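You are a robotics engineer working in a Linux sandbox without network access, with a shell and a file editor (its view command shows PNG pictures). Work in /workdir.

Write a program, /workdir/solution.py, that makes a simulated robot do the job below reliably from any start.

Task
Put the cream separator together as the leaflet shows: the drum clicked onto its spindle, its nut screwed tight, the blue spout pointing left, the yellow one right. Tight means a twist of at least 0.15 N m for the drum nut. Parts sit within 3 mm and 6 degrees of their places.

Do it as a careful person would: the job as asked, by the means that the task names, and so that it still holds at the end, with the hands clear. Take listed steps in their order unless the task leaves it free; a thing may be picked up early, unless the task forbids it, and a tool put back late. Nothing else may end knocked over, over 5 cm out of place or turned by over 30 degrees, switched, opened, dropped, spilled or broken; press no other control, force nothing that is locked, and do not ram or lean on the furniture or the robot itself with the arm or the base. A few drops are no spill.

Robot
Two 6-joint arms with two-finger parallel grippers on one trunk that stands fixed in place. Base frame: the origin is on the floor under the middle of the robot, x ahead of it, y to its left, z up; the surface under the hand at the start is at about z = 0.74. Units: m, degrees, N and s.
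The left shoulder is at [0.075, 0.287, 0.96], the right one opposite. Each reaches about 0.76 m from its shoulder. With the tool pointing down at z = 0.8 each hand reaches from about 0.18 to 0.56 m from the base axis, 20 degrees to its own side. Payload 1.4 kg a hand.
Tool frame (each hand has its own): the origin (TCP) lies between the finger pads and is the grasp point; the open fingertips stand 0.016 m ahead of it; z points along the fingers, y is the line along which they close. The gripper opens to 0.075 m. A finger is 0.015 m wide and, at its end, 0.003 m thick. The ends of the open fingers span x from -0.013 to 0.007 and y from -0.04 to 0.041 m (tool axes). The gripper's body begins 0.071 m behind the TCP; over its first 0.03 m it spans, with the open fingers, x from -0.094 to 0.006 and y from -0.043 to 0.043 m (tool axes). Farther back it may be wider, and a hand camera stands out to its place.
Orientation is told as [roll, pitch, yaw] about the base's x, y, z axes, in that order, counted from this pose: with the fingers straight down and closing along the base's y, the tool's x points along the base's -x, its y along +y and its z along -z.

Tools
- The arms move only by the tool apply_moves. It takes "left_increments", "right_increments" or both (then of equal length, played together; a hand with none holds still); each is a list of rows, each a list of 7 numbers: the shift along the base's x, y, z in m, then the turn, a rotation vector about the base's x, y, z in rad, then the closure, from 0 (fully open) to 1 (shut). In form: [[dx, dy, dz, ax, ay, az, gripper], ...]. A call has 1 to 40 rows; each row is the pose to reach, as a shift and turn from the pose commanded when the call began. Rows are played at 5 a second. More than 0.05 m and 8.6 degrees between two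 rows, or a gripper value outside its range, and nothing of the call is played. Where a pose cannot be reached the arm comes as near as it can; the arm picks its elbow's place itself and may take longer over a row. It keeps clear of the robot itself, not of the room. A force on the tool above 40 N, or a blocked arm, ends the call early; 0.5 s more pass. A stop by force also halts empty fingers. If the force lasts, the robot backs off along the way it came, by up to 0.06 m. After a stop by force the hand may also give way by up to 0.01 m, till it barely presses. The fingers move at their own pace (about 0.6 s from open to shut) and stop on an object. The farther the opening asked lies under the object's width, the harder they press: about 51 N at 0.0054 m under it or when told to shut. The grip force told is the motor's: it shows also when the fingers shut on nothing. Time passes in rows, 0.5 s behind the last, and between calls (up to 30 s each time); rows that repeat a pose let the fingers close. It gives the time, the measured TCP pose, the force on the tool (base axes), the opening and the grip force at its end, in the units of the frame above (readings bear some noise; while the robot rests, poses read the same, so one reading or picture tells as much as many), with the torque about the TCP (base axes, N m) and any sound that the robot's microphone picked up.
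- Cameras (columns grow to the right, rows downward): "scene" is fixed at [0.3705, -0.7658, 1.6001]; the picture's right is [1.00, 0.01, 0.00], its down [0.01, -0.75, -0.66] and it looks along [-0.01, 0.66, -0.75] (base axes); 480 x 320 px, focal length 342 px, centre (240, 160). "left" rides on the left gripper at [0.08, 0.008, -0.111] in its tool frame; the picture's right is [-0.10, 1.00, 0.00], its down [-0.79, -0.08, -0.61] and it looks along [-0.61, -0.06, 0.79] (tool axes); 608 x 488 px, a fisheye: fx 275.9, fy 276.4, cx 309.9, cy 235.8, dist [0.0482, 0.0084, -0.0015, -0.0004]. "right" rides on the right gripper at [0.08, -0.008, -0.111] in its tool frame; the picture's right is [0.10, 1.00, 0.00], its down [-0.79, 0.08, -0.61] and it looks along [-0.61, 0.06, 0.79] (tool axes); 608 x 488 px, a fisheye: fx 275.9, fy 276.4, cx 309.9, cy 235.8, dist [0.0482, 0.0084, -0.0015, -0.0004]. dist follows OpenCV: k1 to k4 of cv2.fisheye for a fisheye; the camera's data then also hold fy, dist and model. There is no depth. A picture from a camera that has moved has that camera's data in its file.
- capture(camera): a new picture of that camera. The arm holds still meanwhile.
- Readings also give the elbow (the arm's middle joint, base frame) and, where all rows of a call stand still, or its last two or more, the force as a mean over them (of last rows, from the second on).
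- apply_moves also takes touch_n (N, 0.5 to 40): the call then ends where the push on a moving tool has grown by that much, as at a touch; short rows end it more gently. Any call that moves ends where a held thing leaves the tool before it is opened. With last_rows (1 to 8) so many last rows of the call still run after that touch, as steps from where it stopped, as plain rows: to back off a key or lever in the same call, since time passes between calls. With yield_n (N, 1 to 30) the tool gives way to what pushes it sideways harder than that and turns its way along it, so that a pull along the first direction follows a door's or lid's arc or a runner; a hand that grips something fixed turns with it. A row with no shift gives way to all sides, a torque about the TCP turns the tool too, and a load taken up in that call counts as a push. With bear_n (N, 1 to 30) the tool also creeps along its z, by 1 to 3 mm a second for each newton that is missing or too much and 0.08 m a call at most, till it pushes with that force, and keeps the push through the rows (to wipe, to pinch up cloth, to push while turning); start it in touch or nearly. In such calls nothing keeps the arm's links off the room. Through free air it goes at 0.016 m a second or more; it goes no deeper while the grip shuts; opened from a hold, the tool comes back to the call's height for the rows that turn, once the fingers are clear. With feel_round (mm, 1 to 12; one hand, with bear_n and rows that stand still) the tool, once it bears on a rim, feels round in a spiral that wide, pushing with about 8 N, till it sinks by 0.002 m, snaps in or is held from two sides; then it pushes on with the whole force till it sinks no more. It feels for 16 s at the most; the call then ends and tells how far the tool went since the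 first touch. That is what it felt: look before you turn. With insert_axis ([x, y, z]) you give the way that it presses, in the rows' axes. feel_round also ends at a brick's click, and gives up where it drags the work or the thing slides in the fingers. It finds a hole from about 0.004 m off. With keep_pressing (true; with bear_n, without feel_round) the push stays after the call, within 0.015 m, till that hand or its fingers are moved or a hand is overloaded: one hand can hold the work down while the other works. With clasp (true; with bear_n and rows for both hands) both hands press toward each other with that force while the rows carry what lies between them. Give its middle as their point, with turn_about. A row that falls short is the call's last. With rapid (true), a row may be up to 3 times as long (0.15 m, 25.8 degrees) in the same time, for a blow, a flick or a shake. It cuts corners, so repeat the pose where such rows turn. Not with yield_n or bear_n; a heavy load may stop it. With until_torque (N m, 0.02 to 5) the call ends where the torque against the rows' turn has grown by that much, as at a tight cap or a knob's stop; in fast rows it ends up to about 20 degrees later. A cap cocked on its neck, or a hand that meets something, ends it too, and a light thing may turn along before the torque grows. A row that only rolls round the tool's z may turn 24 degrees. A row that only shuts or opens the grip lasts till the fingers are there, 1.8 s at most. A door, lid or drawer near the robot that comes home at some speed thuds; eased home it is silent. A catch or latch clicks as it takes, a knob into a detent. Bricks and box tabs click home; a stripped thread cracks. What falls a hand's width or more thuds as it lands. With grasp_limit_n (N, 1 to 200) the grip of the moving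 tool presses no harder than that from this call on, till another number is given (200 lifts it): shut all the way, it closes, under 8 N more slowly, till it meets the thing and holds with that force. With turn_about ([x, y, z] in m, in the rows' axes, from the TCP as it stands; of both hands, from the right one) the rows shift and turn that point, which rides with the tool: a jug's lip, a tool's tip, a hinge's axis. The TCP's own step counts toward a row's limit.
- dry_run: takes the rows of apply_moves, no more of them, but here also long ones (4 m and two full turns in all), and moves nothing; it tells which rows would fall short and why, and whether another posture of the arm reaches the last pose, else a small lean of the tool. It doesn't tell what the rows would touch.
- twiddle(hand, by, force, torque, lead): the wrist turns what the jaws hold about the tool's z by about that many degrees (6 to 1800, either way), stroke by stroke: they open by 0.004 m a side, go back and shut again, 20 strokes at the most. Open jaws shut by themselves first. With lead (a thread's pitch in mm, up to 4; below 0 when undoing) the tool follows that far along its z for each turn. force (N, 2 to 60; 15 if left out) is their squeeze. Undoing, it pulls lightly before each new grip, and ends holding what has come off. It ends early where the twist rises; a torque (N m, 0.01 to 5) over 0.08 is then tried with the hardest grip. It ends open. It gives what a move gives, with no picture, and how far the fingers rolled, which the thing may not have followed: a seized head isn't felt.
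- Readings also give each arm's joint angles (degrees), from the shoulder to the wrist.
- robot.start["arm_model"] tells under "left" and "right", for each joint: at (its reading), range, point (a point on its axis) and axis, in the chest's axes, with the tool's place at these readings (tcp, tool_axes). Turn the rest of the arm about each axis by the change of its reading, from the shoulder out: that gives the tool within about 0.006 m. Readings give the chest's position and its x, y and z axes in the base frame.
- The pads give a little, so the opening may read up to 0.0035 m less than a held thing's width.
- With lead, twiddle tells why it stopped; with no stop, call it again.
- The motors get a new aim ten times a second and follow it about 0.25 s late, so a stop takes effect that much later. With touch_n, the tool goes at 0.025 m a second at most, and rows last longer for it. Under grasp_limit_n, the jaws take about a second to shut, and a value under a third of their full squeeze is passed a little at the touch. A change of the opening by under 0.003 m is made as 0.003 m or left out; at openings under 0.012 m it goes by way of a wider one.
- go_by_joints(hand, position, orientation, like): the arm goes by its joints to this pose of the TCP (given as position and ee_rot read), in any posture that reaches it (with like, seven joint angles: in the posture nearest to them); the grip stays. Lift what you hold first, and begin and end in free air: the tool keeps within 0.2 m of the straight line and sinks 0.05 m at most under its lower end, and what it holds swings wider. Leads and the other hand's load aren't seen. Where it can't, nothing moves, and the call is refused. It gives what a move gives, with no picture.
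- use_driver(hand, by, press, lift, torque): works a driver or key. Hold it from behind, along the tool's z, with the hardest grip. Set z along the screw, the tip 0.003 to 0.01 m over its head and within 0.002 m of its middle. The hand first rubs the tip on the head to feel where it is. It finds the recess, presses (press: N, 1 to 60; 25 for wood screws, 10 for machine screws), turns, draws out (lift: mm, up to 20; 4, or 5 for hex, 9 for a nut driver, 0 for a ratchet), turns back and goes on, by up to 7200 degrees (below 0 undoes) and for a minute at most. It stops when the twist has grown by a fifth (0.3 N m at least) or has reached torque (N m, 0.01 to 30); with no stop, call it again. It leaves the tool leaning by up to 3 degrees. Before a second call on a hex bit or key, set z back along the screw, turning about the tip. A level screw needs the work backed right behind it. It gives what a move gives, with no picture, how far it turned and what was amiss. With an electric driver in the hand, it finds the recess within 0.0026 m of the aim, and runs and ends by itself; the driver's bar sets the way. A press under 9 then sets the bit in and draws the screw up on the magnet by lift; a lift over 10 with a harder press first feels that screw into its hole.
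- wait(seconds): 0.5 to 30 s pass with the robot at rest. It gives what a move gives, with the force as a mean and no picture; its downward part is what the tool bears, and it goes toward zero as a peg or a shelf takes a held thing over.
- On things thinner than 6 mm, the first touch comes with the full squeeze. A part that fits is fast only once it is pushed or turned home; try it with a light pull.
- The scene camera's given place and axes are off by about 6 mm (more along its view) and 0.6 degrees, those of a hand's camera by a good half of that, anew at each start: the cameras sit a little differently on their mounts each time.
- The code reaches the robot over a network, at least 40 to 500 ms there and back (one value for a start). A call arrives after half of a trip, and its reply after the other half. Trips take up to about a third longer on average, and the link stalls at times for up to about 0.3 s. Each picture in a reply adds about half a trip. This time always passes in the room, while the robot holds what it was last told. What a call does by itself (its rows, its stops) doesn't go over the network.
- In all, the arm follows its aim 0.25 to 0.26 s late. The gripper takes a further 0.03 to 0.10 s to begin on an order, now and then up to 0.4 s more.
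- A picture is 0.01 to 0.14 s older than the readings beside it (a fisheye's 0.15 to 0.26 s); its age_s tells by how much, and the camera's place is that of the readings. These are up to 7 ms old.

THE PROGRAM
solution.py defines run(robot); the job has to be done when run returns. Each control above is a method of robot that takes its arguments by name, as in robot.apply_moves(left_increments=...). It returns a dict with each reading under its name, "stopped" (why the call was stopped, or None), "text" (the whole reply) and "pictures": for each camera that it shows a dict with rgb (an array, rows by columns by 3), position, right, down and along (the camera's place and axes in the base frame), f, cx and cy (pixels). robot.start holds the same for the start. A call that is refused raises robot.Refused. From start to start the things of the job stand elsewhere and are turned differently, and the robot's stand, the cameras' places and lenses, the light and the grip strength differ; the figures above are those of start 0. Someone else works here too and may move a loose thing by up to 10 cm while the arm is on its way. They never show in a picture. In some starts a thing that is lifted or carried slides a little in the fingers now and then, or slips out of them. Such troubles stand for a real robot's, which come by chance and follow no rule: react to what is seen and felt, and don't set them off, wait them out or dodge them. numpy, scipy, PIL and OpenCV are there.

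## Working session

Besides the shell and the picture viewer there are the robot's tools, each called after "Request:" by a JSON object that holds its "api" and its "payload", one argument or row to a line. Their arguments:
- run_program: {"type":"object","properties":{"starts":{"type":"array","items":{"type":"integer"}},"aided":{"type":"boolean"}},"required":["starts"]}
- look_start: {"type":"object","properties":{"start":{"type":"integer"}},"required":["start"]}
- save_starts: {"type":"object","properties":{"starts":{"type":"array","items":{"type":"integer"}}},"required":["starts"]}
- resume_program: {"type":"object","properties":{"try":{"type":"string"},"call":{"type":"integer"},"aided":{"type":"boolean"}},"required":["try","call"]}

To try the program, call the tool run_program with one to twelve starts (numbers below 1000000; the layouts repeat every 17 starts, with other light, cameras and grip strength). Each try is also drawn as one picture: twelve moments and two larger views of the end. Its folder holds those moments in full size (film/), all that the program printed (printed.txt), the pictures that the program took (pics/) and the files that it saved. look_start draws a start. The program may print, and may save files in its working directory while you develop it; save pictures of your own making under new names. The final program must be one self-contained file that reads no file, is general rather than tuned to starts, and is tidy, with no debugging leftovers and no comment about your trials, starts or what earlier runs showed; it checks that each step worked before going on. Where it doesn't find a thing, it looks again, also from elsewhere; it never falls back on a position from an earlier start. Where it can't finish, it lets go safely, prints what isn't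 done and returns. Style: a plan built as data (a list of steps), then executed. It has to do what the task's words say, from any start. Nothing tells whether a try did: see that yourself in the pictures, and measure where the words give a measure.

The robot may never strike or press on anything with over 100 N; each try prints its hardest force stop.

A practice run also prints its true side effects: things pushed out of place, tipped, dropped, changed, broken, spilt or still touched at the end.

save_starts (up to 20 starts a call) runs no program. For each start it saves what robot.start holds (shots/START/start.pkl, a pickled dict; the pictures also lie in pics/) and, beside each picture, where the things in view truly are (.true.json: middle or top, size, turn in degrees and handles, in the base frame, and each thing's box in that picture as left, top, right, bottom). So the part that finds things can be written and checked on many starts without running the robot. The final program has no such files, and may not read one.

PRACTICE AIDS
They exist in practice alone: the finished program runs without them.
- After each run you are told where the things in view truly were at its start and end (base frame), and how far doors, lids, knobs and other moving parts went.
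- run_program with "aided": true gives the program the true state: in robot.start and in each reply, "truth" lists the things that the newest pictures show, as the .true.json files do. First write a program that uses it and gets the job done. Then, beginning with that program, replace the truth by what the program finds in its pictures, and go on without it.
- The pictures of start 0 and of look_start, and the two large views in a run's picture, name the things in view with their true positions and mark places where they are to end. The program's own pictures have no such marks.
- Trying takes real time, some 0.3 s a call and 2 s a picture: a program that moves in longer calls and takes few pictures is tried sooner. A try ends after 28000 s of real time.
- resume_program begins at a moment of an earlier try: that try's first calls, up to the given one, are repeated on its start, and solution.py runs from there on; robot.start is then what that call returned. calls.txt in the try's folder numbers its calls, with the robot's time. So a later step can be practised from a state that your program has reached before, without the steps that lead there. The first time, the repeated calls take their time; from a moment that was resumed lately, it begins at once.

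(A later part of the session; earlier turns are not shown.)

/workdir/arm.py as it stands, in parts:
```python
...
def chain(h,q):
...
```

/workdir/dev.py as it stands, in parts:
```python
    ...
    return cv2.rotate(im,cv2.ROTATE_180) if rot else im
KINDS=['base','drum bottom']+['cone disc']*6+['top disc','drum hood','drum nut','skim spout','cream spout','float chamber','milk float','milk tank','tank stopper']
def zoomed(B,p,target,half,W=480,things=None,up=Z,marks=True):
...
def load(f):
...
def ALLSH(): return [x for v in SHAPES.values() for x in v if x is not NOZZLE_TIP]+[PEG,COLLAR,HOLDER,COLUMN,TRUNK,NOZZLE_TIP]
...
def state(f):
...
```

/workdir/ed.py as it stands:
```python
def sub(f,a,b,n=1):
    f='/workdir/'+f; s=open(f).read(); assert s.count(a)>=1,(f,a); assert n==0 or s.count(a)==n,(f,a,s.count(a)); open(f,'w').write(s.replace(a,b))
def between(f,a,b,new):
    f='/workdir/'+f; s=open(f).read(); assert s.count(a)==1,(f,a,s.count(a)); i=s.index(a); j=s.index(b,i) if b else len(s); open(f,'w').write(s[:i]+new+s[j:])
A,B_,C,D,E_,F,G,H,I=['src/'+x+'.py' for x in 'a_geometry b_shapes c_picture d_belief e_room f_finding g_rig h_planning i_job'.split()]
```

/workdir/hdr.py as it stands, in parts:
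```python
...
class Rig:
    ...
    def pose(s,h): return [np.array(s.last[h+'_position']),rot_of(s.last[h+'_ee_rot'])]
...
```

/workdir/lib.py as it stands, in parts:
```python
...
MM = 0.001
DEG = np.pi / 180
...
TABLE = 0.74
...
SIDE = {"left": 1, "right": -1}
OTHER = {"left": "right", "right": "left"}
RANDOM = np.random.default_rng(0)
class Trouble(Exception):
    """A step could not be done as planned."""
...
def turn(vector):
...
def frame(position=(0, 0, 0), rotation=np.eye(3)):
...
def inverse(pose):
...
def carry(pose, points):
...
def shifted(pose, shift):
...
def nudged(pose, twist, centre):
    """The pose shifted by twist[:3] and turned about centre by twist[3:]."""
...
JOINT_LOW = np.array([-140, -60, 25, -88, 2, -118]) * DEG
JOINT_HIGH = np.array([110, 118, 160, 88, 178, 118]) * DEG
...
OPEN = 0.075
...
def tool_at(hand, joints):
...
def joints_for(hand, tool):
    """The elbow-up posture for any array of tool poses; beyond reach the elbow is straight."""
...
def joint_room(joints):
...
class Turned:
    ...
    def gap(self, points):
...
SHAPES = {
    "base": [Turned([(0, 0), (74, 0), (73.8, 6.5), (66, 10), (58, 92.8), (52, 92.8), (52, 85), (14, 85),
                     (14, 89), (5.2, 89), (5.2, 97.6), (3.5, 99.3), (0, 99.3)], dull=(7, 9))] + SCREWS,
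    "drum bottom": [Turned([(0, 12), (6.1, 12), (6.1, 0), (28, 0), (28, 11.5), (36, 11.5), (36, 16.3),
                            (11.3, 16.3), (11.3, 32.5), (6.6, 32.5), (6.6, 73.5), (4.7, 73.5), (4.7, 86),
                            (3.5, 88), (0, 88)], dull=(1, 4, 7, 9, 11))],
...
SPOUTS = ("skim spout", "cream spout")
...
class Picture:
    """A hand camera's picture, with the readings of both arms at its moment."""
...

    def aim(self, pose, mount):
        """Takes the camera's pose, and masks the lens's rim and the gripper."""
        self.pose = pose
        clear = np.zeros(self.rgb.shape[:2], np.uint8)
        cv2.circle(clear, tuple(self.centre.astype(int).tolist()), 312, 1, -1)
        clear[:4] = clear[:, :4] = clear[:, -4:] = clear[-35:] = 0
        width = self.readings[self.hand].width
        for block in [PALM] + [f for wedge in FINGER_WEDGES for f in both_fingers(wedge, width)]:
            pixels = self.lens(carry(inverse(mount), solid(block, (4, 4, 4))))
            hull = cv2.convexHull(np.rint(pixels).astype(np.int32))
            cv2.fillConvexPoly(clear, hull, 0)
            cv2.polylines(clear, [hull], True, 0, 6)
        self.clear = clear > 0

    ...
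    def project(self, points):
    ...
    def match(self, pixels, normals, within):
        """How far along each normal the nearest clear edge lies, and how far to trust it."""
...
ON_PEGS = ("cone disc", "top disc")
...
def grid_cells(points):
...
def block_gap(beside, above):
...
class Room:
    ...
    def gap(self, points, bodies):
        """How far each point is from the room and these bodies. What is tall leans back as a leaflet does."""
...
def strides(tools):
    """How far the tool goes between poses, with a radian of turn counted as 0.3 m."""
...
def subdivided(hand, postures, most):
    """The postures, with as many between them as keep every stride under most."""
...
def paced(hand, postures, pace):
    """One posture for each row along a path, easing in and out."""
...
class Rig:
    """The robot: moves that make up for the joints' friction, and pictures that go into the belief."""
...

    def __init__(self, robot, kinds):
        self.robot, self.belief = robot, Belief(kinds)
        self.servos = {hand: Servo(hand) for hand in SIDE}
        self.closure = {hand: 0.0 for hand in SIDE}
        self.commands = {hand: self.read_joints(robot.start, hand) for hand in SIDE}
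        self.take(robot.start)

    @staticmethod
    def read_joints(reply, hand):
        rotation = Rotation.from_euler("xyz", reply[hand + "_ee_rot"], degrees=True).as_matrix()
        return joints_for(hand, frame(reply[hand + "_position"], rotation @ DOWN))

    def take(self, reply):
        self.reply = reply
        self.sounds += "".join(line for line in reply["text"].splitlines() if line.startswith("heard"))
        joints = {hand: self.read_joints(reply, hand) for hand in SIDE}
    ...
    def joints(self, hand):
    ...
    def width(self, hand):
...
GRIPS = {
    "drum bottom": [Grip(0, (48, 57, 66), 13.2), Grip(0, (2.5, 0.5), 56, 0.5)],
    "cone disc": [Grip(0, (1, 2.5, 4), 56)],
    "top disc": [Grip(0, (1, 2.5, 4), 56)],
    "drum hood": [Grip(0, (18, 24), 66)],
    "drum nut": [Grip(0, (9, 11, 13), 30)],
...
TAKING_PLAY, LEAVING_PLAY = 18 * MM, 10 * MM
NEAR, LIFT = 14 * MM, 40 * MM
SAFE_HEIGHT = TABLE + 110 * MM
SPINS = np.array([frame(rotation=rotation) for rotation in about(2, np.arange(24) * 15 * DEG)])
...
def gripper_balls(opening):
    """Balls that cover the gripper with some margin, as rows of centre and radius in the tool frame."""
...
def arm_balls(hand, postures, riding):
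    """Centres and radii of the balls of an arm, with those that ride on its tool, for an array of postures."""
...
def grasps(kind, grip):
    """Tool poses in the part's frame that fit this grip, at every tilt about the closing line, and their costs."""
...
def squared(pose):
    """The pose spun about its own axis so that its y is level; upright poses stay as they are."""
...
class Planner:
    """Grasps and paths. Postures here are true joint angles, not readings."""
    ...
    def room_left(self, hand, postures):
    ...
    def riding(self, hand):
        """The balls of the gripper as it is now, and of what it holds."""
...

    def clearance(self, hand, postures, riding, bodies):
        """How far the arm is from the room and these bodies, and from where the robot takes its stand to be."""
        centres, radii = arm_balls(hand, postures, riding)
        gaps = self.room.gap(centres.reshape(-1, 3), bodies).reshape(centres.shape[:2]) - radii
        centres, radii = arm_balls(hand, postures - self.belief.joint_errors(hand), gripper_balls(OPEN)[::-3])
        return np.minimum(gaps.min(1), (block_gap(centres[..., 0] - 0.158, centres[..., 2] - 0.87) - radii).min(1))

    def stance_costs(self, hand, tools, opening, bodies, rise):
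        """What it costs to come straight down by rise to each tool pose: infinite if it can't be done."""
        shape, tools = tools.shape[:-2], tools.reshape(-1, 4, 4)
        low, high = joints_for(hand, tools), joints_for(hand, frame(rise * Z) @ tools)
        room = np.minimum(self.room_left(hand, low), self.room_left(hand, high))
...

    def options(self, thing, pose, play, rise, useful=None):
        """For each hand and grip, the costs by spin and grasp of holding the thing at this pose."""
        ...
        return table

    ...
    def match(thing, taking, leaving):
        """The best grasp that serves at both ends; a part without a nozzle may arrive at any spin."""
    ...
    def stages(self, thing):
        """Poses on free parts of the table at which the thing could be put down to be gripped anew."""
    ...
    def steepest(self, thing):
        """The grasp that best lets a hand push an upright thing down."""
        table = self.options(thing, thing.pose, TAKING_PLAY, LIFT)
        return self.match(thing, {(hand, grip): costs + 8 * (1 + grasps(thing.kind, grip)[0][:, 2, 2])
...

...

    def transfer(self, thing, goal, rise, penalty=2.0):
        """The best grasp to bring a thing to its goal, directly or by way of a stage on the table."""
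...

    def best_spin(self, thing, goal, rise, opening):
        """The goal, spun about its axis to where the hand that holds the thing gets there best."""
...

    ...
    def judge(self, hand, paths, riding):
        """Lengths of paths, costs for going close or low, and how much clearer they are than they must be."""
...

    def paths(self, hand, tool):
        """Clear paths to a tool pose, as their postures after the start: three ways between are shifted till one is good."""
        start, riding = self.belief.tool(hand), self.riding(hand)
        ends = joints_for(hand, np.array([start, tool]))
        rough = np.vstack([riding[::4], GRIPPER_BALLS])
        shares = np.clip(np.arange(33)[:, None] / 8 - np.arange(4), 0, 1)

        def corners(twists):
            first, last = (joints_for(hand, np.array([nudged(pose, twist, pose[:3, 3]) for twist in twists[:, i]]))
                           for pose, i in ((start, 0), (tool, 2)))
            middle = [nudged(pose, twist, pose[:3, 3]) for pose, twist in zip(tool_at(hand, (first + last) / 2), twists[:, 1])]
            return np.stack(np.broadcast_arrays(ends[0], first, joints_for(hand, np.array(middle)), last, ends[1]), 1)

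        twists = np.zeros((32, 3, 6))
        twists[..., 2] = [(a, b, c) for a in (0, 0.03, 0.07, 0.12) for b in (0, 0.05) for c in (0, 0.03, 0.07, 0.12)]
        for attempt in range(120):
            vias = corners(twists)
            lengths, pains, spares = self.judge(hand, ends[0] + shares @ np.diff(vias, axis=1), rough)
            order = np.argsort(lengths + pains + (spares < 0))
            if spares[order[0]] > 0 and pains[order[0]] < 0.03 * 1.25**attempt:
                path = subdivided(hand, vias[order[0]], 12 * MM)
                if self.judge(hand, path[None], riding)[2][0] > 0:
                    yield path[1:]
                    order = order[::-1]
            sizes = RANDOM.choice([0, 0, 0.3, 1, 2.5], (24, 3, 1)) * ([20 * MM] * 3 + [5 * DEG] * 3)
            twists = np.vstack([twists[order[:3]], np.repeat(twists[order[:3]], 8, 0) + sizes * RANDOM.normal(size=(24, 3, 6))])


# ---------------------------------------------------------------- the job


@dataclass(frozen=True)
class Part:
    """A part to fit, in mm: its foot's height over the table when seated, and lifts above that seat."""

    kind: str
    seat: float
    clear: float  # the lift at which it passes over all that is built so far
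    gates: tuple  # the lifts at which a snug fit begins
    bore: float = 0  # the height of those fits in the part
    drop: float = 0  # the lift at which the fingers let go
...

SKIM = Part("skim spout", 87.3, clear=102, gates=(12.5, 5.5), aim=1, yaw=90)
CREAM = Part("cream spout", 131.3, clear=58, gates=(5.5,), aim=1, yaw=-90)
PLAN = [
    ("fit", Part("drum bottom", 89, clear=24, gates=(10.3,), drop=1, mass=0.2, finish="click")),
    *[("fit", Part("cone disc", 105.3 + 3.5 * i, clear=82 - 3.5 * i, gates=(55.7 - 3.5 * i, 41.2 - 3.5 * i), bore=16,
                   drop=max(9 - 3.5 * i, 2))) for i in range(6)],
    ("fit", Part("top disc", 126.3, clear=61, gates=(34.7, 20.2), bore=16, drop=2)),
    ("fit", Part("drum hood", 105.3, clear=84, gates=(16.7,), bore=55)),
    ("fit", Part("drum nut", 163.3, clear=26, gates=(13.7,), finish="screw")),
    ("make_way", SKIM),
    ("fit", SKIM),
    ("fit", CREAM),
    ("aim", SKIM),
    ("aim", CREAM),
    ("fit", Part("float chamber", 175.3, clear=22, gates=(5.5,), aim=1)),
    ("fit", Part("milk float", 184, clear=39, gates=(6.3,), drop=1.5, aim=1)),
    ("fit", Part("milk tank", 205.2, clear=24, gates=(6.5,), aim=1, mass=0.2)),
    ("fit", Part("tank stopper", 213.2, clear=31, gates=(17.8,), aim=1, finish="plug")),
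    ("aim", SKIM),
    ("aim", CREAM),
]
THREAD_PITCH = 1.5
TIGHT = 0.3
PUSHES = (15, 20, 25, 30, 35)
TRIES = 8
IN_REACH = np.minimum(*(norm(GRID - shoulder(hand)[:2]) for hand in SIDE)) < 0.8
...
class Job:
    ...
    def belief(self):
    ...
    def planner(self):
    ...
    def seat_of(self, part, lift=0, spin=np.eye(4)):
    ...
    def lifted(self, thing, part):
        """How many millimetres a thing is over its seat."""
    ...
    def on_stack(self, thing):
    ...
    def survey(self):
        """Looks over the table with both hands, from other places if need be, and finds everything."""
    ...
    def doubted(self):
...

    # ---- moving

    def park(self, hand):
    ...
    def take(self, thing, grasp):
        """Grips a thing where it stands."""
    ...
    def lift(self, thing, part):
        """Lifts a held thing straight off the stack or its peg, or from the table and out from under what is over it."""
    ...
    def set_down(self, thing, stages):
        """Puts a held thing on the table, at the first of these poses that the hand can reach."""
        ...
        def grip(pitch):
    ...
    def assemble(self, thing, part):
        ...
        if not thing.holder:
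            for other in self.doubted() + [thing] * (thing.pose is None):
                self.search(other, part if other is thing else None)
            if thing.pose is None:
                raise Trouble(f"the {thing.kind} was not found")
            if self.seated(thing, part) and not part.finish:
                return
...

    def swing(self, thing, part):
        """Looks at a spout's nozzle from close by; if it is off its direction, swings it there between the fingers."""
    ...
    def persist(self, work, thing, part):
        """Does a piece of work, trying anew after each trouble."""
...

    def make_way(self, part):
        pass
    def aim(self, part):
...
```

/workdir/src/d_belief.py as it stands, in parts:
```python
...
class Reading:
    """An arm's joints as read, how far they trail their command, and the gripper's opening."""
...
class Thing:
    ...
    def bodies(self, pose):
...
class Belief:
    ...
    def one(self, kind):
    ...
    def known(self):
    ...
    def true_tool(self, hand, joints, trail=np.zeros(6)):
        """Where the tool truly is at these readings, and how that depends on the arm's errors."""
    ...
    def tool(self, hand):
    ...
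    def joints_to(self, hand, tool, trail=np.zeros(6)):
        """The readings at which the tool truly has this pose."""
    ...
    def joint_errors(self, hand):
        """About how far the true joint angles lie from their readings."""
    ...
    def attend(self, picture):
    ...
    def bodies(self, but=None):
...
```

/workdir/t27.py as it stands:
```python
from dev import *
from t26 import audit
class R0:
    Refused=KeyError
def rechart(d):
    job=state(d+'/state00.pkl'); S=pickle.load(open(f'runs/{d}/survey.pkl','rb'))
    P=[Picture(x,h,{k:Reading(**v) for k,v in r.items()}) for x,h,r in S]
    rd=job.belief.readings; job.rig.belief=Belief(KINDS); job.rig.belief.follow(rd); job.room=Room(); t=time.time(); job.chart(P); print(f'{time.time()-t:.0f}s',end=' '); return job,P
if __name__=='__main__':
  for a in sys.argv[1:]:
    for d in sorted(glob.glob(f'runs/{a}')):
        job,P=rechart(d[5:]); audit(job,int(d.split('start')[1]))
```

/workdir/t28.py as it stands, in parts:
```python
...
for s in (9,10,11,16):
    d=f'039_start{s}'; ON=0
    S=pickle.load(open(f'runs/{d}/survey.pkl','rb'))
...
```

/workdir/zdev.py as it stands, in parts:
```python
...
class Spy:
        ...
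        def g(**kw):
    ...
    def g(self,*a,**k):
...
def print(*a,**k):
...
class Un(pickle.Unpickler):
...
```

```bash
cd /workdir; cat > sim.py <<'E'
"""kinematic dry run of the plan on a saved survey"""
from dev import *
import builtins
LOG=[]; J=[None]; LOW=[9,'']
def setq(rig,hand,q,w=None):
    rd=dict(rig.belief.readings); rd[hand]=Reading(q,np.zeros(6),rd[hand].width if w is None else w); rig.belief.readings=rd; rig.commands[hand]=q
def move(rig,hand,postures,pace,free=True):
    job=J[0]; P=subdivided(hand,np.vstack([rig.joints(hand),postures]),8*MM)
    if joint_room(P).min()<-0.5*DEG: LOG.append(f'LIMIT{joint_room(P).min()/DEG:.0f}')
    T=joints_for(hand,np.array([rig.belief.true_tool(hand,q)[0] for q in P[::2]]))
    held=rig.belief.held(hand)
    c=job.planner.clearance(hand,T,gripper_balls(round(rig.width(hand),3)),rig.belief.bodies(but=held)).min()
    if c<LOW[0] and sys._getframe(1).f_code.co_name!='screw' and not (sys._getframe(2).f_code.co_name=='swing' and rig.width(hand)<0.02): LOW[:]=c,sys._getframe(1).f_code.co_name+'/'+sys._getframe(2).f_code.co_name
    DIST[0]+=len(paced(hand,P,pace))
    setq(rig,hand,np.array(postures[-1]))
DIST=[0]
Rig.move=move
Rig.reaches=lambda *a: True
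def set_opening(rig,hand,o,force=200):
    rig.closure[hand]=float(np.clip(1-o/OPEN,0,1)); setq(rig,hand,rig.joints(hand),J[0].grasp.grip.width*MM if o==0 else min(o,OPEN))
Rig.set_opening=set_opening
def press(rig,hand,tool,f): setq(rig,hand,rig.belief.joints_to(hand,tool)); rig.sounds+='snap'
Rig.press=press
def wind(rig,hand,tools):
    P=np.array([rig.belief.joints_to(hand,t) for t in tools])
    if joint_room(P).min()<0: LOG.append('WINDLIMIT')
    setq(rig,hand,P[-1]); W[0]+=1; return 1.0*(J[0].lifted(rig.belief.one('drum nut'),PLAN[9][1])<0.2)
W=[0]
Rig.wind=wind
def look(job,hand,wanted=None): job.picture=None; N[0]+=1; return set(job.belief.known())
N=[0]
Job.look=look
lib.find_yaw=lambda B,P,t: t.pose
def search(job,thing,part=None): thing.missed=False
Job.search=search
ap=Job.approach
def approach(job,thing,g):
    if g: LOG.append(f'{g.hand[0]}{g.cost:.1f}'+('S' if g.stage is not None else ''))
    return ap(job,thing,g)
Job.approach=approach
lib.print=lambda *a: LOG.append('!'+' '.join(map(str,a)))
def fresh(s):
    job=state(('040' if s<9 else '041')+f'_start{s}/state00.pkl'); J[0]=job; job.troubles=(Trouble,)
    for t in job.belief.things: t.shapes=SHAPES[t.kind]
    return job
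def shove(job,thing,rng,far=0.1):
    B=job.belief; old=thing.pose
    for _ in range(300):
        a=rng.uniform(0,7); new=shifted(old,rng.uniform(0.04,far)*np.array([np.cos(a),np.sin(a),0]))
        skin=np.vstack([carry(p,s.skin(8*MM)) for s,p in thing.bodies(new)]); skin[:,2]=np.maximum(skin[:,2],TABLE+9*MM)
        if job.room.gap(skin,B.bodies(but=thing)).min()>8*MM and job.room.to_edge[grid_cells(skin)].min()>0 and skin[:,0].min()>0.17: thing.pose=new; return True
def play(job,first=0,last=len(PLAN),rng=None,verbose=True):
    out=[]
    for i in range(first,last):
        action,part=PLAN[i]; LOG.clear(); LOW[:]=9,''; t=time.time()
        if rng is not None and action=='fit' and part.kind not in ON_PEGS+('tank stopper',) and rng.random()<0.5:
            if shove(job,job.belief.one(part.kind),rng): LOG.append('~')
        if action=='aim':
            th=job.belief.one(part.kind); th.pose=th.pose@frame(rotation=turn(RANDOM.choice([-12,12])*DEG*Z))
        try: getattr(job,action)(part); ok=True
        except Trouble as e: ok=False; LOG[:]=list(dict.fromkeys(LOG))+['FAILED']
        out.append(f"{part.kind.split()[0 if 'spout' in part.kind or 'top' in part.kind[:3] else -1][:4]}:"+','.join(LOG)+(f'[{LOW[0]*1000:.0f} {LOW[1]}]' if LOW[0]<0.0005 else '')+(f'({time.time()-t:.0f}s)' if time.time()-t>8 else ''))
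        if not ok: break
    return ' '.join(out)
if __name__=='__main__':
    for a in sys.argv[1:]:
        s=int(a); job=fresh(s%17); t=time.time(); DIST[0]=N[0]=0
        print(s,play(job,rng=np.random.default_rng(s) if s>=17 else None),f'| {time.time()-t:.0f}s rows{DIST[0]} looks{N[0]}',flush=True)
E
cat > t29.py <<'E'
from t27 import *
import os
class Pk(pickle.Pickler):
    def persistent_id(s,o):
        if o is None and 0: return 'robot'
        if isinstance(o,Turned): return ('shape',ALLSH().index(o))
for s in sys.argv[1:]:
    job,P=rechart(f'039_start{s}'); os.makedirs(f'runs/041_start{s}',exist_ok=True); job.troubles=()
    Pk(open(f'runs/041_start{s}/state00.pkl','wb')).dump((job,0,0,0))
E
sed -i "s/'041')+f/'sv')+f/" sim.py; sed -i 's/runs\/041_start/runs\/sv_start/g' t29.py
export OMP_NUM_THREADS=1 OPENBLAS_NUM_THREADS=1; (python3 t29.py 9 10 11 12 > o1.txt &  python3 t29.py 13 14 15 16 > o2.txt; wait); (python3 sim.py 0 2 4 > o1.txt 2>&1 &  python3 sim.py 1 3 5 > o2.txt 2>&1; wait); cat o1.txt o2.txt
```

```text
0 bott:r3.1,l0.2 disc:r0.5,!cone disc: the left arm finds no clear way,r0.6(13s) disc:r0.9[0 glide/insert] disc:r1.1[0 glide/insert] disc:r0.2[0 glide/insert] disc:r0.3[0 glide/insert] disc:r0.3[0 glide/insert] top:r0.3[0 glide/insert] hood:l0.1 nut:r0.5 skim: skim:l0.2 crea:l0.6 skim:l0.1 crea:l0.1 cham:l0.6 floa:l1.9[0 glide/straddle] tank:l0.8 stop:r0.9 skim:l0.4 crea:r0.4 | 51s rows2435 looks118
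2 bott:r0.5 disc:r0.6 disc:r0.4 disc:r0.6[0 glide/insert] disc:r0.1[0 glide/insert] disc:r0.1[0 glide/insert] disc:r0.2[0 glide/insert] top:r0.1[0 glide/insert] hood:r0.1 nut:r0.3 skim: skim:l0.3 crea:l0.4 skim:l0.1 crea:r0.0 cham:l0.6 floa:!milk float: the milk float can't be gripped where it is,FAILED(21s) | 51s rows1749 looks87
4 bott:l5.4S,l3.3,l0.2 disc:r0.5,!cone disc: the left arm finds no clear way,r0.5(13s) disc:r0.3 disc:r0.6[0 glide/insert] disc:r0.4[0 glide/insert] disc:r0.2[0 glide/insert] disc:r0.2[0 glide/insert] top:r0.2[0 glide/insert] hood:l0.0 nut:r0.3 skim: skim:l0.3 crea:l0.2 skim:l0.1 crea:r0.1 cham:l0.6 floa:l2.3 tank:l1.1 stop:r0.5,!tank stopper: the left arm finds no clear way,r0.6(10s) skim:l0.5,!skim spout: the right arm finds no clear way,l1.0,!skim spout: the right arm finds no clear way,l1.1(25s) crea:r0.5 | 83s rows2553 looks123
1 bott:l0.5 disc:l0.4 disc:r0.5[0 glide/insert] disc:r0.4[0 glide/insert] disc:r0.4[0 glide/insert] disc:r0.5[0 glide/insert] disc:r0.4[0 glide/insert] top:r0.5[0 glide/insert] hood:l0.0 nut:r0.8 skim: skim:l0.2 crea:l0.8 skim:l0.2 crea:l0.2 cham:l0.6 floa:l1.0[0 pass_gate/insert] tank:l1.1 stop:r0.9 skim:l0.7,!skim spout: the right arm finds no clear way,!skim spout: the right arm can't reach,FAILED(12s) | 48s rows2040 looks105
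3 bott:r4.3S,r2.4,l0.2 disc:r0.5,!cone disc: the left arm finds no clear way,r0.5(13s) disc:r0.6[0 glide/insert] disc:r0.3[0 glide/insert] disc:r0.5[0 glide/insert] disc:r0.2[0 glide/insert] disc:r0.2[0 glide/insert] top:r0.2[0 glide/insert] hood:l0.5,LIMIT-5,LIMIT-5,LIMIT-5 nut:r0.3 skim: skim:l0.3 crea:l0.2 skim:l0.2 crea:r0.1 cham:l0.6 floa:l0.5[0 pass_gate/insert] tank:l0.8 stop:r0.5 skim:l0.7 crea:r0.5 | 52s rows2531 looks123
5 bott:l3.8,r0.2,!drum bottom: the right arm finds no clear way,r0.5(15s) disc:r0.2 disc:r0.3 disc:r0.1[0 glide/insert] disc:r0.1[0 glide/insert] disc:r0.1[0 glide/insert] disc:r0.2[0 glide/insert] top:r0.1[0 glide/insert] hood:r0.0 nut:r0.3 skim: skim:l0.2 crea:l0.7 skim:l0.1 crea:r0.2 cham:l0.6 floa:r0.5(11s) tank:l1.2 stop:r0.5,!tank stopper: the left arm finds no clear way,r0.6,!tank stopper: the right arm finds no clear way,!tank stopper: the tank stopper can't be put down as it is held(25s) skim:l0.5 crea:r0.6 | 80s rows2451 looks123
```

```bash
cd /workdir; cat > t30.py <<'E'
from sim import *
class Stop(Exception): pass
go=Job.go
def g(job,hand,tool,beyond=None):
    try: return go(job,hand,tool,beyond)
    except Trouble:
        P=job.planner; s=job.belief.tool(hand); e=joints_for(hand,np.array([s,tool]))
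        print(hand,'from',s[:3,3]*1000,e[0]/DEG,'to',tool[:3,3]*1000,e[1]/DEG,'other',job.belief.tool(OTHER[hand])[:3,3]*1000)
        print(' clear',P.clearance(hand,e,P.riding(hand),job.belief.bodies(but=job.belief.held(hand)))*1000,'room',P.room_left(hand,e)/DEG)
        Pk(open(f'fail{len(F)}_{S}.pkl','wb')).dump((job,hand,tool)); F.append(1)
        raise
F=[]
class Pk(pickle.Pickler):
    def persistent_id(s,o):
        if isinstance(o,Turned): return ('shape',ALLSH().index(o))
Job.go=g
for a in sys.argv[1:]:
    S=int(a); F.clear(); print(S,play(fresh(S)))
E
export OMP_NUM_THREADS=1 OPENBLAS_NUM_THREADS=1; (python3 t30.py 0 4 > o1.txt 2>&1 &  python3 t30.py 1 5 > o2.txt 2>&1; wait); grep -v '^[0-9]' o1.txt o2.txt; ls fail*
```

```text
o1.txt:left from [397.08  83.03 907.62] [32.66 30.17 81.86 57.93 90.45  2.74] to [ 220.  520. 1030.] [-53.97  -3.24  95.58  72.66  90.27   0.99] other [ 220. -520. 1030.]
o1.txt: clear [ 6.4 29. ] room [28.97 14.24]
o1.txt:left from [399.59  32.36 907.68] [38.45 37.88 69.6  62.55 88.82 -6.48] to [ 220.  520. 1030.] [-53.97  -3.24  95.58  72.66  90.27   0.99] other [ 214.63 -517.51 1028.76]
o1.txt: clear [ 6.4 29. ] room [23.62 13.51]
o1.txt:left from [ 446.16  101.54 1058.41] [26.6  12.19 78.5  51.46 87.75 -2.58] to [ 220.  520. 1030.] [-53.97  -3.24  95.58  72.66  90.27   0.99] other [ 220. -520. 1030.]
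o1.txt: clear [ 4.7 29. ] room [34.7  13.51]
o1.txt:right from [ 397.08   26.68 1097.67] [43.96 22.2  56.79 61.05 89.38 -0.8 ] to [ 220. -520. 1030.] [-53.97  -3.24  95.58  72.66  90.27   0.99] other [ 220.  520. 1030.]
o1.txt: clear [10.29 29.  ] room [27.2  15.59]
o1.txt:right from [ 397.08   26.68 1097.67] [43.96 22.2  56.79 61.05 89.38 -0.8 ] to [ 220. -520. 1030.] [-53.97  -3.24  95.58  72.66  90.27   0.99] other [ 220.  520. 1030.]
o1.txt: clear [10.29 29.  ] room [27.2  15.59]
o2.txt:right from [ 453.06   77.57 1096.47] [43.6  31.38 49.2  49.45 88.92 -1.01] to [ 220. -520. 1030.] [-53.97  -3.24  95.58  72.66  90.27   0.99] other [ 220.  520. 1030.]
o2.txt: clear [ 9.57 29.  ] room [25.85 16.51]
o2.txt:left from [ 442.37   52.15 1059.1 ] [33.74 17.22 72.03 52.75 93.23  4.  ] to [ 220.  520. 1030.] [-53.97  -3.24  95.58  72.66  90.27   0.99] other [ 220. -520. 1030.]
o2.txt: clear [ 4.81 29.  ] room [35.91 16.01]
fail0_0.pkl
fail0_1.pkl
fail0_4.pkl
fail0_5.pkl
fail1_4.pkl
fail2_4.pkl
fail3_4.pkl
```

```bash
cd /workdir; cat > t31.py <<'E'
from sim import *
for f in sorted(glob.glob('fail*.pkl'))[:4]:
    job,hand,tool=Un(open(f,'rb')).load(); P=job.planner; print(f)
    j0=Planner.judge; L=[]
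    def j(s,hand,paths,riding):
        r=j0(s,hand,paths,riding); i=np.argmin(r[0]+r[1]+(r[2]<0)); L.append((len(paths),round(r[0][i],2),round(r[1][i],3),round(r[2][i]*1000,1))); j.last=paths[i]; return r
    Planner.judge=j
    t=time.time(); n=len(list(P.paths(hand,tool))); print(n,time.time()-t,L[:6],L[-4:])
    Planner.judge=j0
    print((P.clearance(hand,j.last,P.riding(hand),job.belief.bodies())*1000).round()); print((tool_at(hand,j.last)[:8,:3,3]*1000).round())
E
python3 t31.py
```

```text
fail0_0.pkl
0 9.97142219543457 [(32, np.float64(0.55), np.float64(0.024), np.float64(2.0)), (1, np.float64(0.55), np.float64(0.539), np.float64(-11.0)), (27, np.float64(0.55), np.float64(0.024), np.float64(2.0)), (1, np.float64(0.55), np.float64(0.539), np.float64(-11.0)), (27, np.float64(0.54), np.float64(0.025), np.float64(2.0)), (1, np.float64(0.54), np.float64(0.543), np.float64(-11.0))] [(27, np.float64(0.51), np.float64(0.0), np.float64(2.0)), (1, np.float64(0.51), np.float64(0.592), np.float64(-10.3)), (27, np.float64(0.51), np.float64(0.0), np.float64(2.0)), (1, np.float64(0.51), np.float64(0.592), np.float64(-10.3))]
[ 6.  6. -1. -5. -3.  4. 11. 17. 24. 29. 29. 29. 29. 29. 29. 29. 29. 29. 29. 29. 29. 29. 29. 29. 29. 29. 29. 29. 29. 29. 29. 29. 29. 29. 29. 29. 29. 29. 29. 29. 29. 29. 29. 29. 29. 29. 29. 29. 29.
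 29. 29. 29. 29. 29. 29. 29. 29. 29. 29. 29. 29.]
[[397.  83. 908.]
 [397.  83. 908.]
 [398.  90. 910.]
 [399.  96. 912.]
 [400. 103. 915.]
 [400. 110. 917.]
 [401. 117. 919.]
 [401. 123. 921.]]
fail0_1.pkl
28 12.949363946914673 [(32, np.float64(0.76), np.float64(0.0), np.float64(2.0)), (1, np.float64(0.76), np.float64(0.54), np.float64(-4.7)), (27, np.float64(0.76), np.float64(0.0), np.float64(2.0)), (1, np.float64(0.76), np.float64(0.254), np.float64(-1.6)), (27, np.float64(0.75), np.float64(0.009), np.float64(2.0)), (1, np.float64(0.75), np.float64(0.257), np.float64(-1.6))] [(27, np.float64(1.46), np.float64(0.683), np.float64(2.0)), (1, np.float64(1.46), np.float64(0.366), np.float64(0.5)), (27, np.float64(2.16), np.float64(142.004), np.float64(-28.3)), (27, np.float64(2.22), np.float64(14.089), np.float64(-18.2))]
[ 10.  27.  29.  29.  27.  27.  27.  27.  27.  27.  27.  27.  27.  27.  27.  27.  27.  27.  27.  29.  29.  29.  19.   1. -11.  -4.  20.  29.  29.  29.  29.  29.  29.]
[[ 453.   78. 1096.]
 [ 422.  117. 1106.]
 [ 387.  151. 1116.]
 [ 348.  181. 1128.]
 [ 305.  205. 1142.]
 [ 260.  221. 1156.]
 [ 213.  230. 1171.]
 [ 166.  232. 1186.]]
fail0_4.pkl
0 9.491896390914917 [(32, np.float64(0.61), np.float64(0.0), np.float64(2.0)), (1, np.float64(0.61), np.float64(0.577), np.float64(-11.0)), (27, np.float64(0.61), np.float64(0.0), np.float64(2.0)), (1, np.float64(0.61), np.float64(0.577), np.float64(-11.0)), (27, np.float64(0.61), np.float64(0.0), np.float64(2.0)), (1, np.float64(0.61), np.float64(0.558), np.float64(-11.1))] [(27, np.float64(0.56), np.float64(0.001), np.float64(2.0)), (1, np.float64(0.56), np.float64(0.718), np.float64(-11.1)), (27, np.float64(0.56), np.float64(0.001), np.float64(2.0)), (1, np.float64(0.56), np.float64(0.718), np.float64(-11.1))]
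[ 6.  6.  0. -6. -4.  1.  8. 15. 22. 28. 29. 29. 29. 29. 29. 29. 29. 29. 29. 29. 29. 29. 29. 29. 29. 29. 29. 29. 29. 29. 29. 29. 29. 29. 29. 29. 29. 29. 29. 29. 29. 29. 29. 29. 29. 29. 29. 29. 29.
 29. 29. 29. 29. 29. 29. 29. 29. 29. 29. 29. 29. 29. 29. 29. 29. 29. 29. 29. 29. 29. 29. 29. 29. 29.]
[[400.  32. 908.]
 [400.  32. 908.]
 [401.  39. 910.]
 [402.  46. 912.]
 [403.  52. 914.]
 [404.  59. 916.]
 [405.  65. 919.]
 [405.  72. 921.]]
fail0_5.pkl
0 9.624399423599243 [(32, np.float64(0.59), np.float64(0.0), np.float64(2.0)), (1, np.float64(0.59), np.float64(0.106), np.float64(-4.6)), (27, np.float64(0.59), np.float64(0.0), np.float64(2.0)), (1, np.float64(0.59), np.float64(0.106), np.float64(-4.6)), (27, np.float64(0.58), np.float64(0.0), np.float64(2.0)), (1, np.float64(0.58), np.float64(0.11), np.float64(-4.6))] [(27, np.float64(0.53), np.float64(0.001), np.float64(2.0)), (1, np.float64(0.53), np.float64(0.184), np.float64(-5.1)), (27, np.float64(0.53), np.float64(0.001), np.float64(2.0)), (1, np.float64(0.53), np.float64(0.184), np.float64(-5.1))]
[ 5.  5.  1. -1.  6. 16. 26. 29. 29. 29. 29. 29. 29. 29. 29. 29. 29. 29. 29. 29. 29. 29. 29. 29. 29. 29. 29. 29. 29. 29. 29. 29. 29. 29. 29. 29. 29. 29. 29. 29. 29. 29. 29. 29. 29. 29. 29. 29. 29.
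 29. 29. 29. 29. 29.]
[[ 442.   52. 1059.]
 [ 442.   52. 1059.]
 [ 441.   58. 1059.]
 [ 440.   64. 1059.]
 [ 438.   76. 1059.]
 [ 435.   87. 1059.]
 [ 432.   99. 1058.]
 [ 428.  110. 1058.]]
```

```bash
cd /workdir; rm fail*; python3 - <<'E'
from ed import *
between(H,'    def clearance(self','    def stance_costs','''    def gaps(self, hand, postures, riding, bodies):
        """For each posture, how far each of the arm's balls is from the room and these bodies."""
        centres, radii = arm_balls(hand, postures, riding)
        return self.room.gap(centres.reshape(-1, 3), bodies).reshape(centres.shape[:2]) - radii

    def clearance(self, hand, postures, riding, bodies):
        """How far the arm is from the room and these bodies, and from where the robot takes its stand to be."""
        centres, radii = arm_balls(hand, postures - self.belief.joint_errors(hand), gripper_balls(OPEN)[::-3])
        to_stand = block_gap(centres[..., 0] - 0.158, centres[..., 2] - 0.87) - radii
        return np.minimum(self.gaps(hand, postures, riding, bodies).min(1), to_stand.min(1))

''')
between(H,'    def paths(self',None,'''    def paths(self, hand, tool):
        """Clear paths to a tool pose, as their postures after the start.

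        Three poses on the way are shifted about till the path is good. Most trials are judged by a
        few of the balls only; those that a full check finds too close are added to them.
        """
        start, riding = self.belief.tool(hand), self.riding(hand)
        ends, bodies = joints_for(hand, np.array([start, tool])), self.belief.bodies(but=self.belief.held(hand))
        watched = (riding[:, 3] > 10 * MM) | (RANDOM.random(len(riding)) < 0.12)

        def corners(twists):
            first, last = (joints_for(hand, np.array([nudged(pose, twist, pose[:3, 3]) for twist in twists[:, i]]))
                           for pose, i in ((start, 0), (tool, 2)))
            middle = [nudged(pose, twist, pose[:3, 3]) for pose, twist in zip(tool_at(hand, (first + last) / 2), twists[:, 1])]
            return np.stack(np.broadcast_arrays(ends[0], first, joints_for(hand, np.array(middle)), last, ends[1]), 1)

        def sampled(vias):
            legs = strides(tool_at(hand, vias))[:, None] + 1e-9
            marks = legs.sum(2, keepdims=True) * np.sin(np.linspace(0, np.pi / 2, 41))[:, None] ** 2
            return ends[0] + np.clip((marks - legs.cumsum(2)) / legs + 1, 0, 1) @ np.diff(vias, axis=1)

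        def watch(path):
            gaps = self.gaps(hand, path, riding, bodies)[:, :len(riding)]
            watched[gaps.argmin(1)[gaps.min(1) < 20 * MM]] = True

        watch(ends)
        twists = np.zeros((32, 3, 6))
        twists[..., 2] = [(a, b, c) for a in (0, 0.03, 0.07, 0.12) for b in (0, 0.05) for c in (0, 0.03, 0.07, 0.12)]
        seeds = twists
        for attempt in range(120):
            vias = corners(twists)
            lengths, pains, spares = self.judge(hand, sampled(vias), riding[watched])
            order, allowed = np.argsort(lengths + pains + (spares < 0)), 0.03 * 1.25**attempt
            if spares[order[0]] > 0 and pains[order[0]] < allowed:
                path = subdivided(hand, vias[order[0]], 10 * MM)
                _, pain, spare = self.judge(hand, path[None], riding)
                if spare[0] > 0 and pain[0] < 2 * allowed:
                    yield path[1:]
                    order = order[::-1]
                watch(path)
            sizes = RANDOM.choice([0, 0, 0.3, 1, 2.5], (21, 3, 1)) * ([20 * MM] * 3 + [5 * DEG] * 3)
            varied = np.repeat(twists[order[:3]], 7, 0) + sizes * RANDOM.normal(size=(21, 3, 6))
            twists = np.vstack([twists[order[:3]], varied, RANDOM.permutation(seeds)[:4]])
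''')
between(H,'    def options(self','    @staticmethod','''    def options(self, thing, pose, play, rise, others, useful=None):
        """For each hand and grip, the costs by spin and grasp of holding the thing at this pose among other bodies."""
        bodies, table = others + thing.bodies(pose), {}
        for hand in SIDE:
            for grip in GRIPS[thing.kind]:
                local, _ = grasps(thing.kind, grip)
                some = np.isfinite(useful[hand, grip]).any(0) if useful else np.ones(len(local), bool)
                table[hand, grip] = np.full((len(SPINS), len(local)), np.inf)
                table[hand, grip][:, some] = self.stance_costs(hand, pose @ SPINS[:, None] @ local[some],
                                                               min(grip.width * MM + play, OPEN), bodies, rise)
        return table

''')
sub(H,'table = self.options(thing, thing.pose, TAKING_PLAY, LIFT)','table = self.options(thing, thing.pose, TAKING_PLAY, LIFT, self.belief.bodies(but=thing))')
between(H,'    def transfer(self','    def best_spin','''    def transfer(self, thing, goal, rise, later=None):
        """The best grasp to bring a thing to its goal, directly or by way of a stage on the table.

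        With later, the bodies as they will stand by then, only the way to a stage is taken now.
        """
        start, now = thing.pose if thing.kind in SPOUTS else squared(thing.pose), self.belief.bodies(but=thing)

        def taking(others):
            roomy = self.options(thing, start, TAKING_PLAY, LIFT, others)
            if min(costs.min() for costs in roomy.values()) < np.inf:
                return roomy
            return {key: costs + 1 for key, costs in self.options(thing, start, LEAVING_PLAY, LIFT, others).items()}

        here, leaving = taking(now), self.options(thing, goal, LEAVING_PLAY, rise, later or now)
        best, found = self.match(thing, taking(later) if later else here, leaving), 0
        for stage in self.stages(thing) if not best or best.cost > STAGING_COST + (1 if later else 2) else ():
            first = self.match(thing, here, self.options(thing, stage, LEAVING_PLAY, LIFT, now, here))
            second = first and self.match(thing, self.options(thing, stage, TAKING_PLAY, LIFT, later or now, leaving), leaving)
            if second:
                first.cost, first.stage = max(first.cost, second.cost) + 0.1 * second.cost + STAGING_COST, stage
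                best, found = first if not best or first.cost < best.cost else best, found + 1
            if found >= 8:
                break
        if best:
            best.pose = inverse(thing.pose) @ start @ best.pose
        return best

''')
sub(H,'SAFE_HEIGHT =','STAGING_COST = 1.8\nSAFE_HEIGHT =')
between(I,'SKIM = Part(','THREAD_PITCH','''SKIM = Part("skim spout", 87.3, clear=102, gates=(12.5, 5.5), aim=1, yaw=90)
CREAM = Part("cream spout", 131.3, clear=58, gates=(5.5,), aim=1, yaw=-90)
CHAMBER = Part("float chamber", 175.3, clear=22, gates=(5.5,), aim=1)
FLOAT = Part("milk float", 184, clear=39, gates=(6.3,), drop=1.5, aim=1)
TANK = Part("milk tank", 205.2, clear=24, gates=(6.5,), aim=1, mass=0.2)
PLAN = [
    ("fit", Part("drum bottom", 89, clear=24, gates=(10.3,), drop=1, mass=0.2, finish="click")),
    *[("fit", Part("cone disc", 105.3 + 3.5 * i, clear=82 - 3.5 * i, gates=(55.7 - 3.5 * i, 41.2 - 3.5 * i), bore=16,
                   drop=max(9 - 3.5 * i, 2))) for i in range(6)],
    ("fit", Part("top disc", 126.3, clear=61, gates=(34.7, 20.2), bore=16, drop=2)),
    ("fit", Part("drum hood", 105.3, clear=84, gates=(16.7,), bore=55)),
    ("fit", Part("drum nut", 163.3, clear=26, gates=(13.7,), finish="screw")),
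    *[("keep_in_reach", part) for part in (FLOAT, CREAM, CHAMBER, TANK)],
    ("fit", SKIM),
    ("fit", CREAM),
    ("aim", SKIM),
    ("aim", CREAM),
    ("fit", CHAMBER),
    ("fit", FLOAT),
    ("fit", TANK),
    ("fit", Part("tank stopper", 213.2, clear=31, gates=(17.8,), aim=1, finish="plug")),
    ("aim", SKIM),
    ("aim", CREAM),
]
''')
between(I,'    def make_way(self','    def aim(self','''    def keep_in_reach(self, part):
        self.persist(self.put_aside, self.belief.one(part.kind), part)

''')
sub(I,'''    def swing(self, thing, part):''','''    def put_aside(self, thing, part):
        """Moves a thing to a free place if the stack will be in the way when its turn comes."""
        if thing.holder:
            self.set_down(thing, self.planner.stages(thing))
        self.find_lost(thing, part)
        seats = {step.kind: self.seat_of(step) for _, step in PLAN[:PLAN.index(("fit", part))]}
        later = [body for other in self.belief.known() if other is not thing
                 for body in other.bodies(other.pose if other.fitted else seats.get(other.kind, other.pose))]
        grasp = self.planner.transfer(thing, self.seat_of(part, part.drop), (part.clear - part.drop) * MM, later)
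        if grasp and grasp.stage is not None:
            self.take(thing, grasp)
            self.lift(thing, part)
            self.set_down(thing, chain([grasp.stage], self.planner.stages(thing)))

    def swing(self, thing, part):''')
sub(I,'seats = {step.kind: self.seat_of(step) for _, step in PLAN[:PLAN.index(("fit", part))]}','seats = {step.kind: self.seat_of(step) for action, step in PLAN[:PLAN.index(("fit", part))] if action == "fit"}')
sub(I,'''            for other in self.doubted() + [thing] * (thing.pose is None):
                self.search(other, part if other is thing else None)
            if thing.pose is None:
                raise Trouble(f"the {thing.kind} was not found")
''','''            self.find_lost(thing, part)
''')
sub(I,'''    # ---- moving
''','''    def find_lost(self, thing, part):
        """Looks for all that has gone from its place; this thing has to be found."""
        for other in self.doubted() + [thing] * (thing.pose is None):
            self.search(other, part if other is thing else None)
        if thing.pose is None:
            raise Trouble(f"the {thing.kind} was not found")

    # ---- moving
''')
E
python3 - <<'E'
import re
s=open('/workdir/sim.py').read()
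s=s.replace("    DIST[0]+=","""    if held and free and not job.on_stack(held) and sys._getframe(2).f_code.co_name not in('insert',):
        R=job.planner.riding(hand)[len(gripper_balls(round(rig.width(hand),3))):]; cs=arm_balls(hand,T,R)[0][:,:len(R)].reshape(-1,3); cs=cs[cs[:,2]>TABLE+(0.056 if held.kind in ON_PEGS+('tank stopper',) else 0.02)]
        if len(cs) and (c:=job.room.gap(cs,rig.belief.bodies(but=held)).min())<0.004: LOG.append(f'HELD{c*1000:.0f}{sys._getframe(1).f_code.co_name}')
    DIST[0]+=""")
s=s.replace("LOG.append(f'LIMIT{joint_room(P).min()/DEG:.0f}')","LOG.append(f'LIMIT{joint_room(P).min()/DEG:.0f}'+sys._getframe(1).f_code.co_name+str(np.minimum(P-JOINT_LOW,JOINT_HIGH-P).min(0).argmin()))")
s=s.replace("if LOW[0]<0.0005","if LOW[0]<-0.0005").replace("        out.append(","        if LOG: out.append(")
open('/workdir/sim.py','w').write(s)
E
export OMP_NUM_THREADS=1 OPENBLAS_NUM_THREADS=1; (python3 sim.py 0 2 4 6 8 10 12 14 16 > o1.txt 2>&1 &  python3 sim.py 1 3 5 7 9 11 13 15 > o2.txt 2>&1; wait); cat o1.txt o2.txt
```

```text
0 bott:r3.1,l0.2 disc:r0.5 disc:r0.9 disc:r1.1 disc:r0.2 disc:r0.3 disc:r0.3 top:r0.3 hood:l0.1 nut:r0.5 floa:l2.3S skim:l0.2 crea:l0.6 skim:l0.2 crea:l0.1 cham:l0.6 floa:l0.4 tank:l0.8 stop:r0.9 skim:l0.4 crea:r0.4 | 46s rows2496 looks123
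2 bott:r0.5 disc:r0.6 disc:r0.4 disc:r0.6 disc:r0.1 disc:r0.1 disc:r0.2 top:r0.1 hood:r0.1 nut:r0.3 floa:l4.4S,HELD0lift skim:l0.3 crea:l0.4 skim:l0.1 crea:l0.1 cham:l0.6 floa:l0.4 tank:l0.8 stop:r0.5 skim:l0.5 crea:r0.6 | 45s rows2299 looks120
4 bott:l5.5S,l3.3,l0.2 disc:r0.5 disc:r0.3 disc:r0.6 disc:r0.4 disc:r0.2 disc:r0.2 top:r0.2 hood:l0.0 nut:r0.3 skim:l0.3 crea:l0.2 skim:l0.2 crea:l0.1 cham:l0.6 floa:l2.3 tank:l1.1 stop:r0.5 skim:l0.6 crea:r0.5 | 43s rows2505 looks123
6 bott:l0.5 disc:r0.3 disc:r0.5 disc:r0.5 disc:r0.2 disc:r0.2 disc:r0.2 top:r0.2 hood:l0.1 nut:l0.5 floa:r2.6S skim:l0.3 crea:l1.3 skim:l0.1 crea:l0.1 cham:l0.6 floa:r0.6 tank:l1.2 stop:r0.5 skim:l0.6 crea:r0.5 | 46s rows2483 looks120
8 bott:r4.9S,r2.4,r1.4 disc:r0.4 disc:r0.4 disc:r0.4 disc:r0.4 disc:r0.4 disc:r0.4 top:r0.4 hood:r0.2 nut:r0.7 skim:l0.5 crea:l0.5 skim:l0.2 crea:r0.5 cham:l1.0 floa:r1.0 tank:l1.5 stop:r0.8 skim:l0.6 crea:r0.7 | 40s rows2421 looks123
10 bott:l6.9S,l4.0,l0.2(9s) disc:r0.8 disc:r1.0 disc:r0.3 disc:r0.8 disc:r0.2 disc:r0.4 top:r0.1 hood:l0.2 nut:r0.4 skim:l0.5 crea:l0.4 skim:l0.1 crea:l0.1 cham:l0.6 floa:l0.8 tank:l0.9 stop:r0.5 skim:l1.3 crea:r0.8 | 52s rows2523 looks123
12 bott:l4.4,l0.2 disc:r1.1 disc:r1.1 disc:r0.3 disc:r0.4 disc:r1.0 disc:r0.4 top:r0.2 hood:l0.2 nut:r0.3 floa:l2.3S skim:l0.3 crea:l0.4 skim:l0.2 crea:r0.0 cham:l0.6 floa:l0.4 tank:l0.8 stop:r0.6 skim:l0.4 crea:r0.7,!cream spout: the right arm can't reach,r0.8 | 53s rows2593 looks126
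14 bott:r5.4S,r3.2,l0.2 disc:r0.7 disc:r0.4 disc:r0.2 disc:r0.7 disc:r0.2 disc:r0.2 top:r0.2 hood:l0.2 nut:r0.3 skim:l0.7 crea:l0.2 skim:l0.1 crea:l0.1 cham:l0.6 floa:l0.5 tank:l0.8 stop:r0.5 skim:l1.0 crea:r0.5 | 47s rows2449 looks123
16 bott:r2.7,l0.2 disc:r0.8 disc:r0.8 disc:r0.8 disc:l0.2 disc:r0.4 disc:r0.5 top:l0.3 hood:l0.1 nut:r0.9 skim:l0.2 crea:l0.4 skim:l0.1 crea:l0.1 cham:l0.6 floa:l0.5 tank:l0.8 stop:r0.9 skim:l0.5 crea:r0.3 | 45s rows2514 looks118
1 bott:l0.5 disc:l0.4 disc:r0.5 disc:r0.4 disc:r0.4 disc:r0.5 disc:r0.4 top:r0.5 hood:l0.0 nut:r0.8 skim:l0.2 crea:l0.8 skim:l0.1 crea:r0.1 cham:l0.6 floa:l1.0 tank:l1.1 stop:r0.9 skim:l0.7 crea:r0.4 | 41s rows2314 looks115
3 bott:r4.3S,r2.4,l0.2 disc:r0.5 disc:r0.6 disc:r0.3 disc:r0.5 disc:r0.2 disc:r0.2 top:r0.2 hood:l0.5,LIMIT-5go2,LIMIT-5glide2,LIMIT-5go2 nut:r0.3 skim:l0.3 crea:l0.2 skim:l0.2 crea:r0.1 cham:l0.6 floa:l0.5 tank:l0.8 stop:r0.5 skim:l0.7 crea:r0.5 | 45s rows2529 looks123
5 bott:l3.8,r0.2 disc:r0.2 disc:r0.3 disc:r0.1 disc:r0.1 disc:r0.1 disc:r0.2 top:r0.1 hood:r0.0 nut:r0.3 skim:l0.2 crea:l0.7 skim:l0.2 crea:r0.2 cham:l0.6 floa:r0.5 tank:l1.2 stop:r0.5 skim:l0.5 crea:r0.6 | 41s rows2423 looks118
7 bott:r3.7,HELD1lift,l0.2 disc:r1.0 disc:r1.0 disc:r1.0 disc:r0.3 disc:r0.4 disc:r0.4 top:r0.2 hood:r0.0 nut:r0.3 skim:l0.4 crea:l0.7 skim:l0.2 crea:l0.1 cham:l0.6 floa:l1.2 tank:l0.8 stop:r0.6 skim:l0.4 crea:r0.3 | 42s rows2388 looks118
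9 bott:r5.4S,r3.2,l0.3 disc:r0.9 disc:r0.2 disc:r0.9 disc:r0.7 disc:r0.1 disc:r0.2 top:r0.2 hood:l0.6 nut:r0.4 skim:l1.2,HELD-6lift crea:l0.5 skim:l0.2 crea:l0.1 cham:l0.6 floa:r3.8[-2 glide/straddle](9s) tank:l0.8 stop:r0.5 skim:l0.5 crea:r0.6 | 60s rows2673 looks123
11 bott:l3.6,l0.2 disc:r0.1 disc:r0.1 disc:r0.1 disc:r0.1 disc:r0.1 disc:r0.2 top:r0.1 hood:r0.1 nut:r0.3 skim:l0.6 crea:l1.1 skim:r0.2 crea:l0.1 cham:l0.6 floa:l1.3 tank:l0.8 stop:r0.5 skim:l0.5 crea:r0.5 | 46s rows2398 looks118
13 bott:l0.4 disc:l0.5 disc:r0.6 disc:l0.4 disc:r0.4 disc:r0.5 disc:r0.4 top:r0.5 hood:l0.0 nut:r3.6S,l0.3 skim:l0.2 crea:l0.6 skim:l0.2 crea:l0.1 cham:l1.3 floa:l0.6 tank:l1.2 stop:r0.9 skim:l0.5 crea:r0.7 | 47s rows2450 looks120
15 bott:r4.6S,r2.3,l0.2 disc:r0.8 disc:r0.3 disc:r0.3 disc:r0.4 disc:r0.2 disc:r0.2 top:r0.2 hood:l0.0 nut:l0.6 skim:l0.3 crea:l0.6 skim:l0.2 crea:r0.1 cham:l0.6 floa:l1.3 tank:l1.7 stop:r0.5 skim:l0.6 crea:r0.5 | 47s rows2546 looks123
```

```bash
cd /workdir; cat > t28.py <<'E'
from dev import *
ims=[]
for s,d,idx in ((9,'039_start9',(2,11)),(0,'040_start0',(2,11)),(6,'040_start6',(2,11))):
    job=state(('sv_start9' if s==9 else d)+'/state00.pkl'); S=pickle.load(open(f'runs/{d}/survey.pkl','rb')); B=job.belief
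    P=[Picture(x,h,{k:Reading(**v) for k,v in r.items()}) for x,h,r in S]
    for i in idx:
        p=P[i]; B.attend(p); print(p.eye)
        # rectify onto the plane x=0.165
        y,z=np.meshgrid(np.arange(-0.3,0.3,0.001),np.arange(0.9,0.70,-0.001))
        m=p.project(np.stack([0*y+0.165,y,z],-1)).astype(np.float32)
        im=cv2.remap(np.ascontiguousarray(p.rgb[...,::-1]),m[...,0],m[...,1],cv2.INTER_LINEAR)
        im=(255*(im/255)**0.6).astype(np.uint8)
        for k in range(0,200,20): im[k,::6]=(255,0,255); cv2.putText(im,str(900-k),(2,k),0,0.35,(0,255,255))
        ims.append(im)
cv2.imwrite('v/a.png',np.vstack([np.hstack(ims[i:i+2]) for i in range(0,6,2)]))
E
python3 t28.py
```

```text
[0.35 0.29 1.1 ]
[ 0.33 -0.29  1.1 ]
[0.33 0.29 1.1 ]
[ 0.33 -0.29  1.1 ]
[0.33 0.29 1.1 ]
[ 0.33 -0.29  1.1 ]
```

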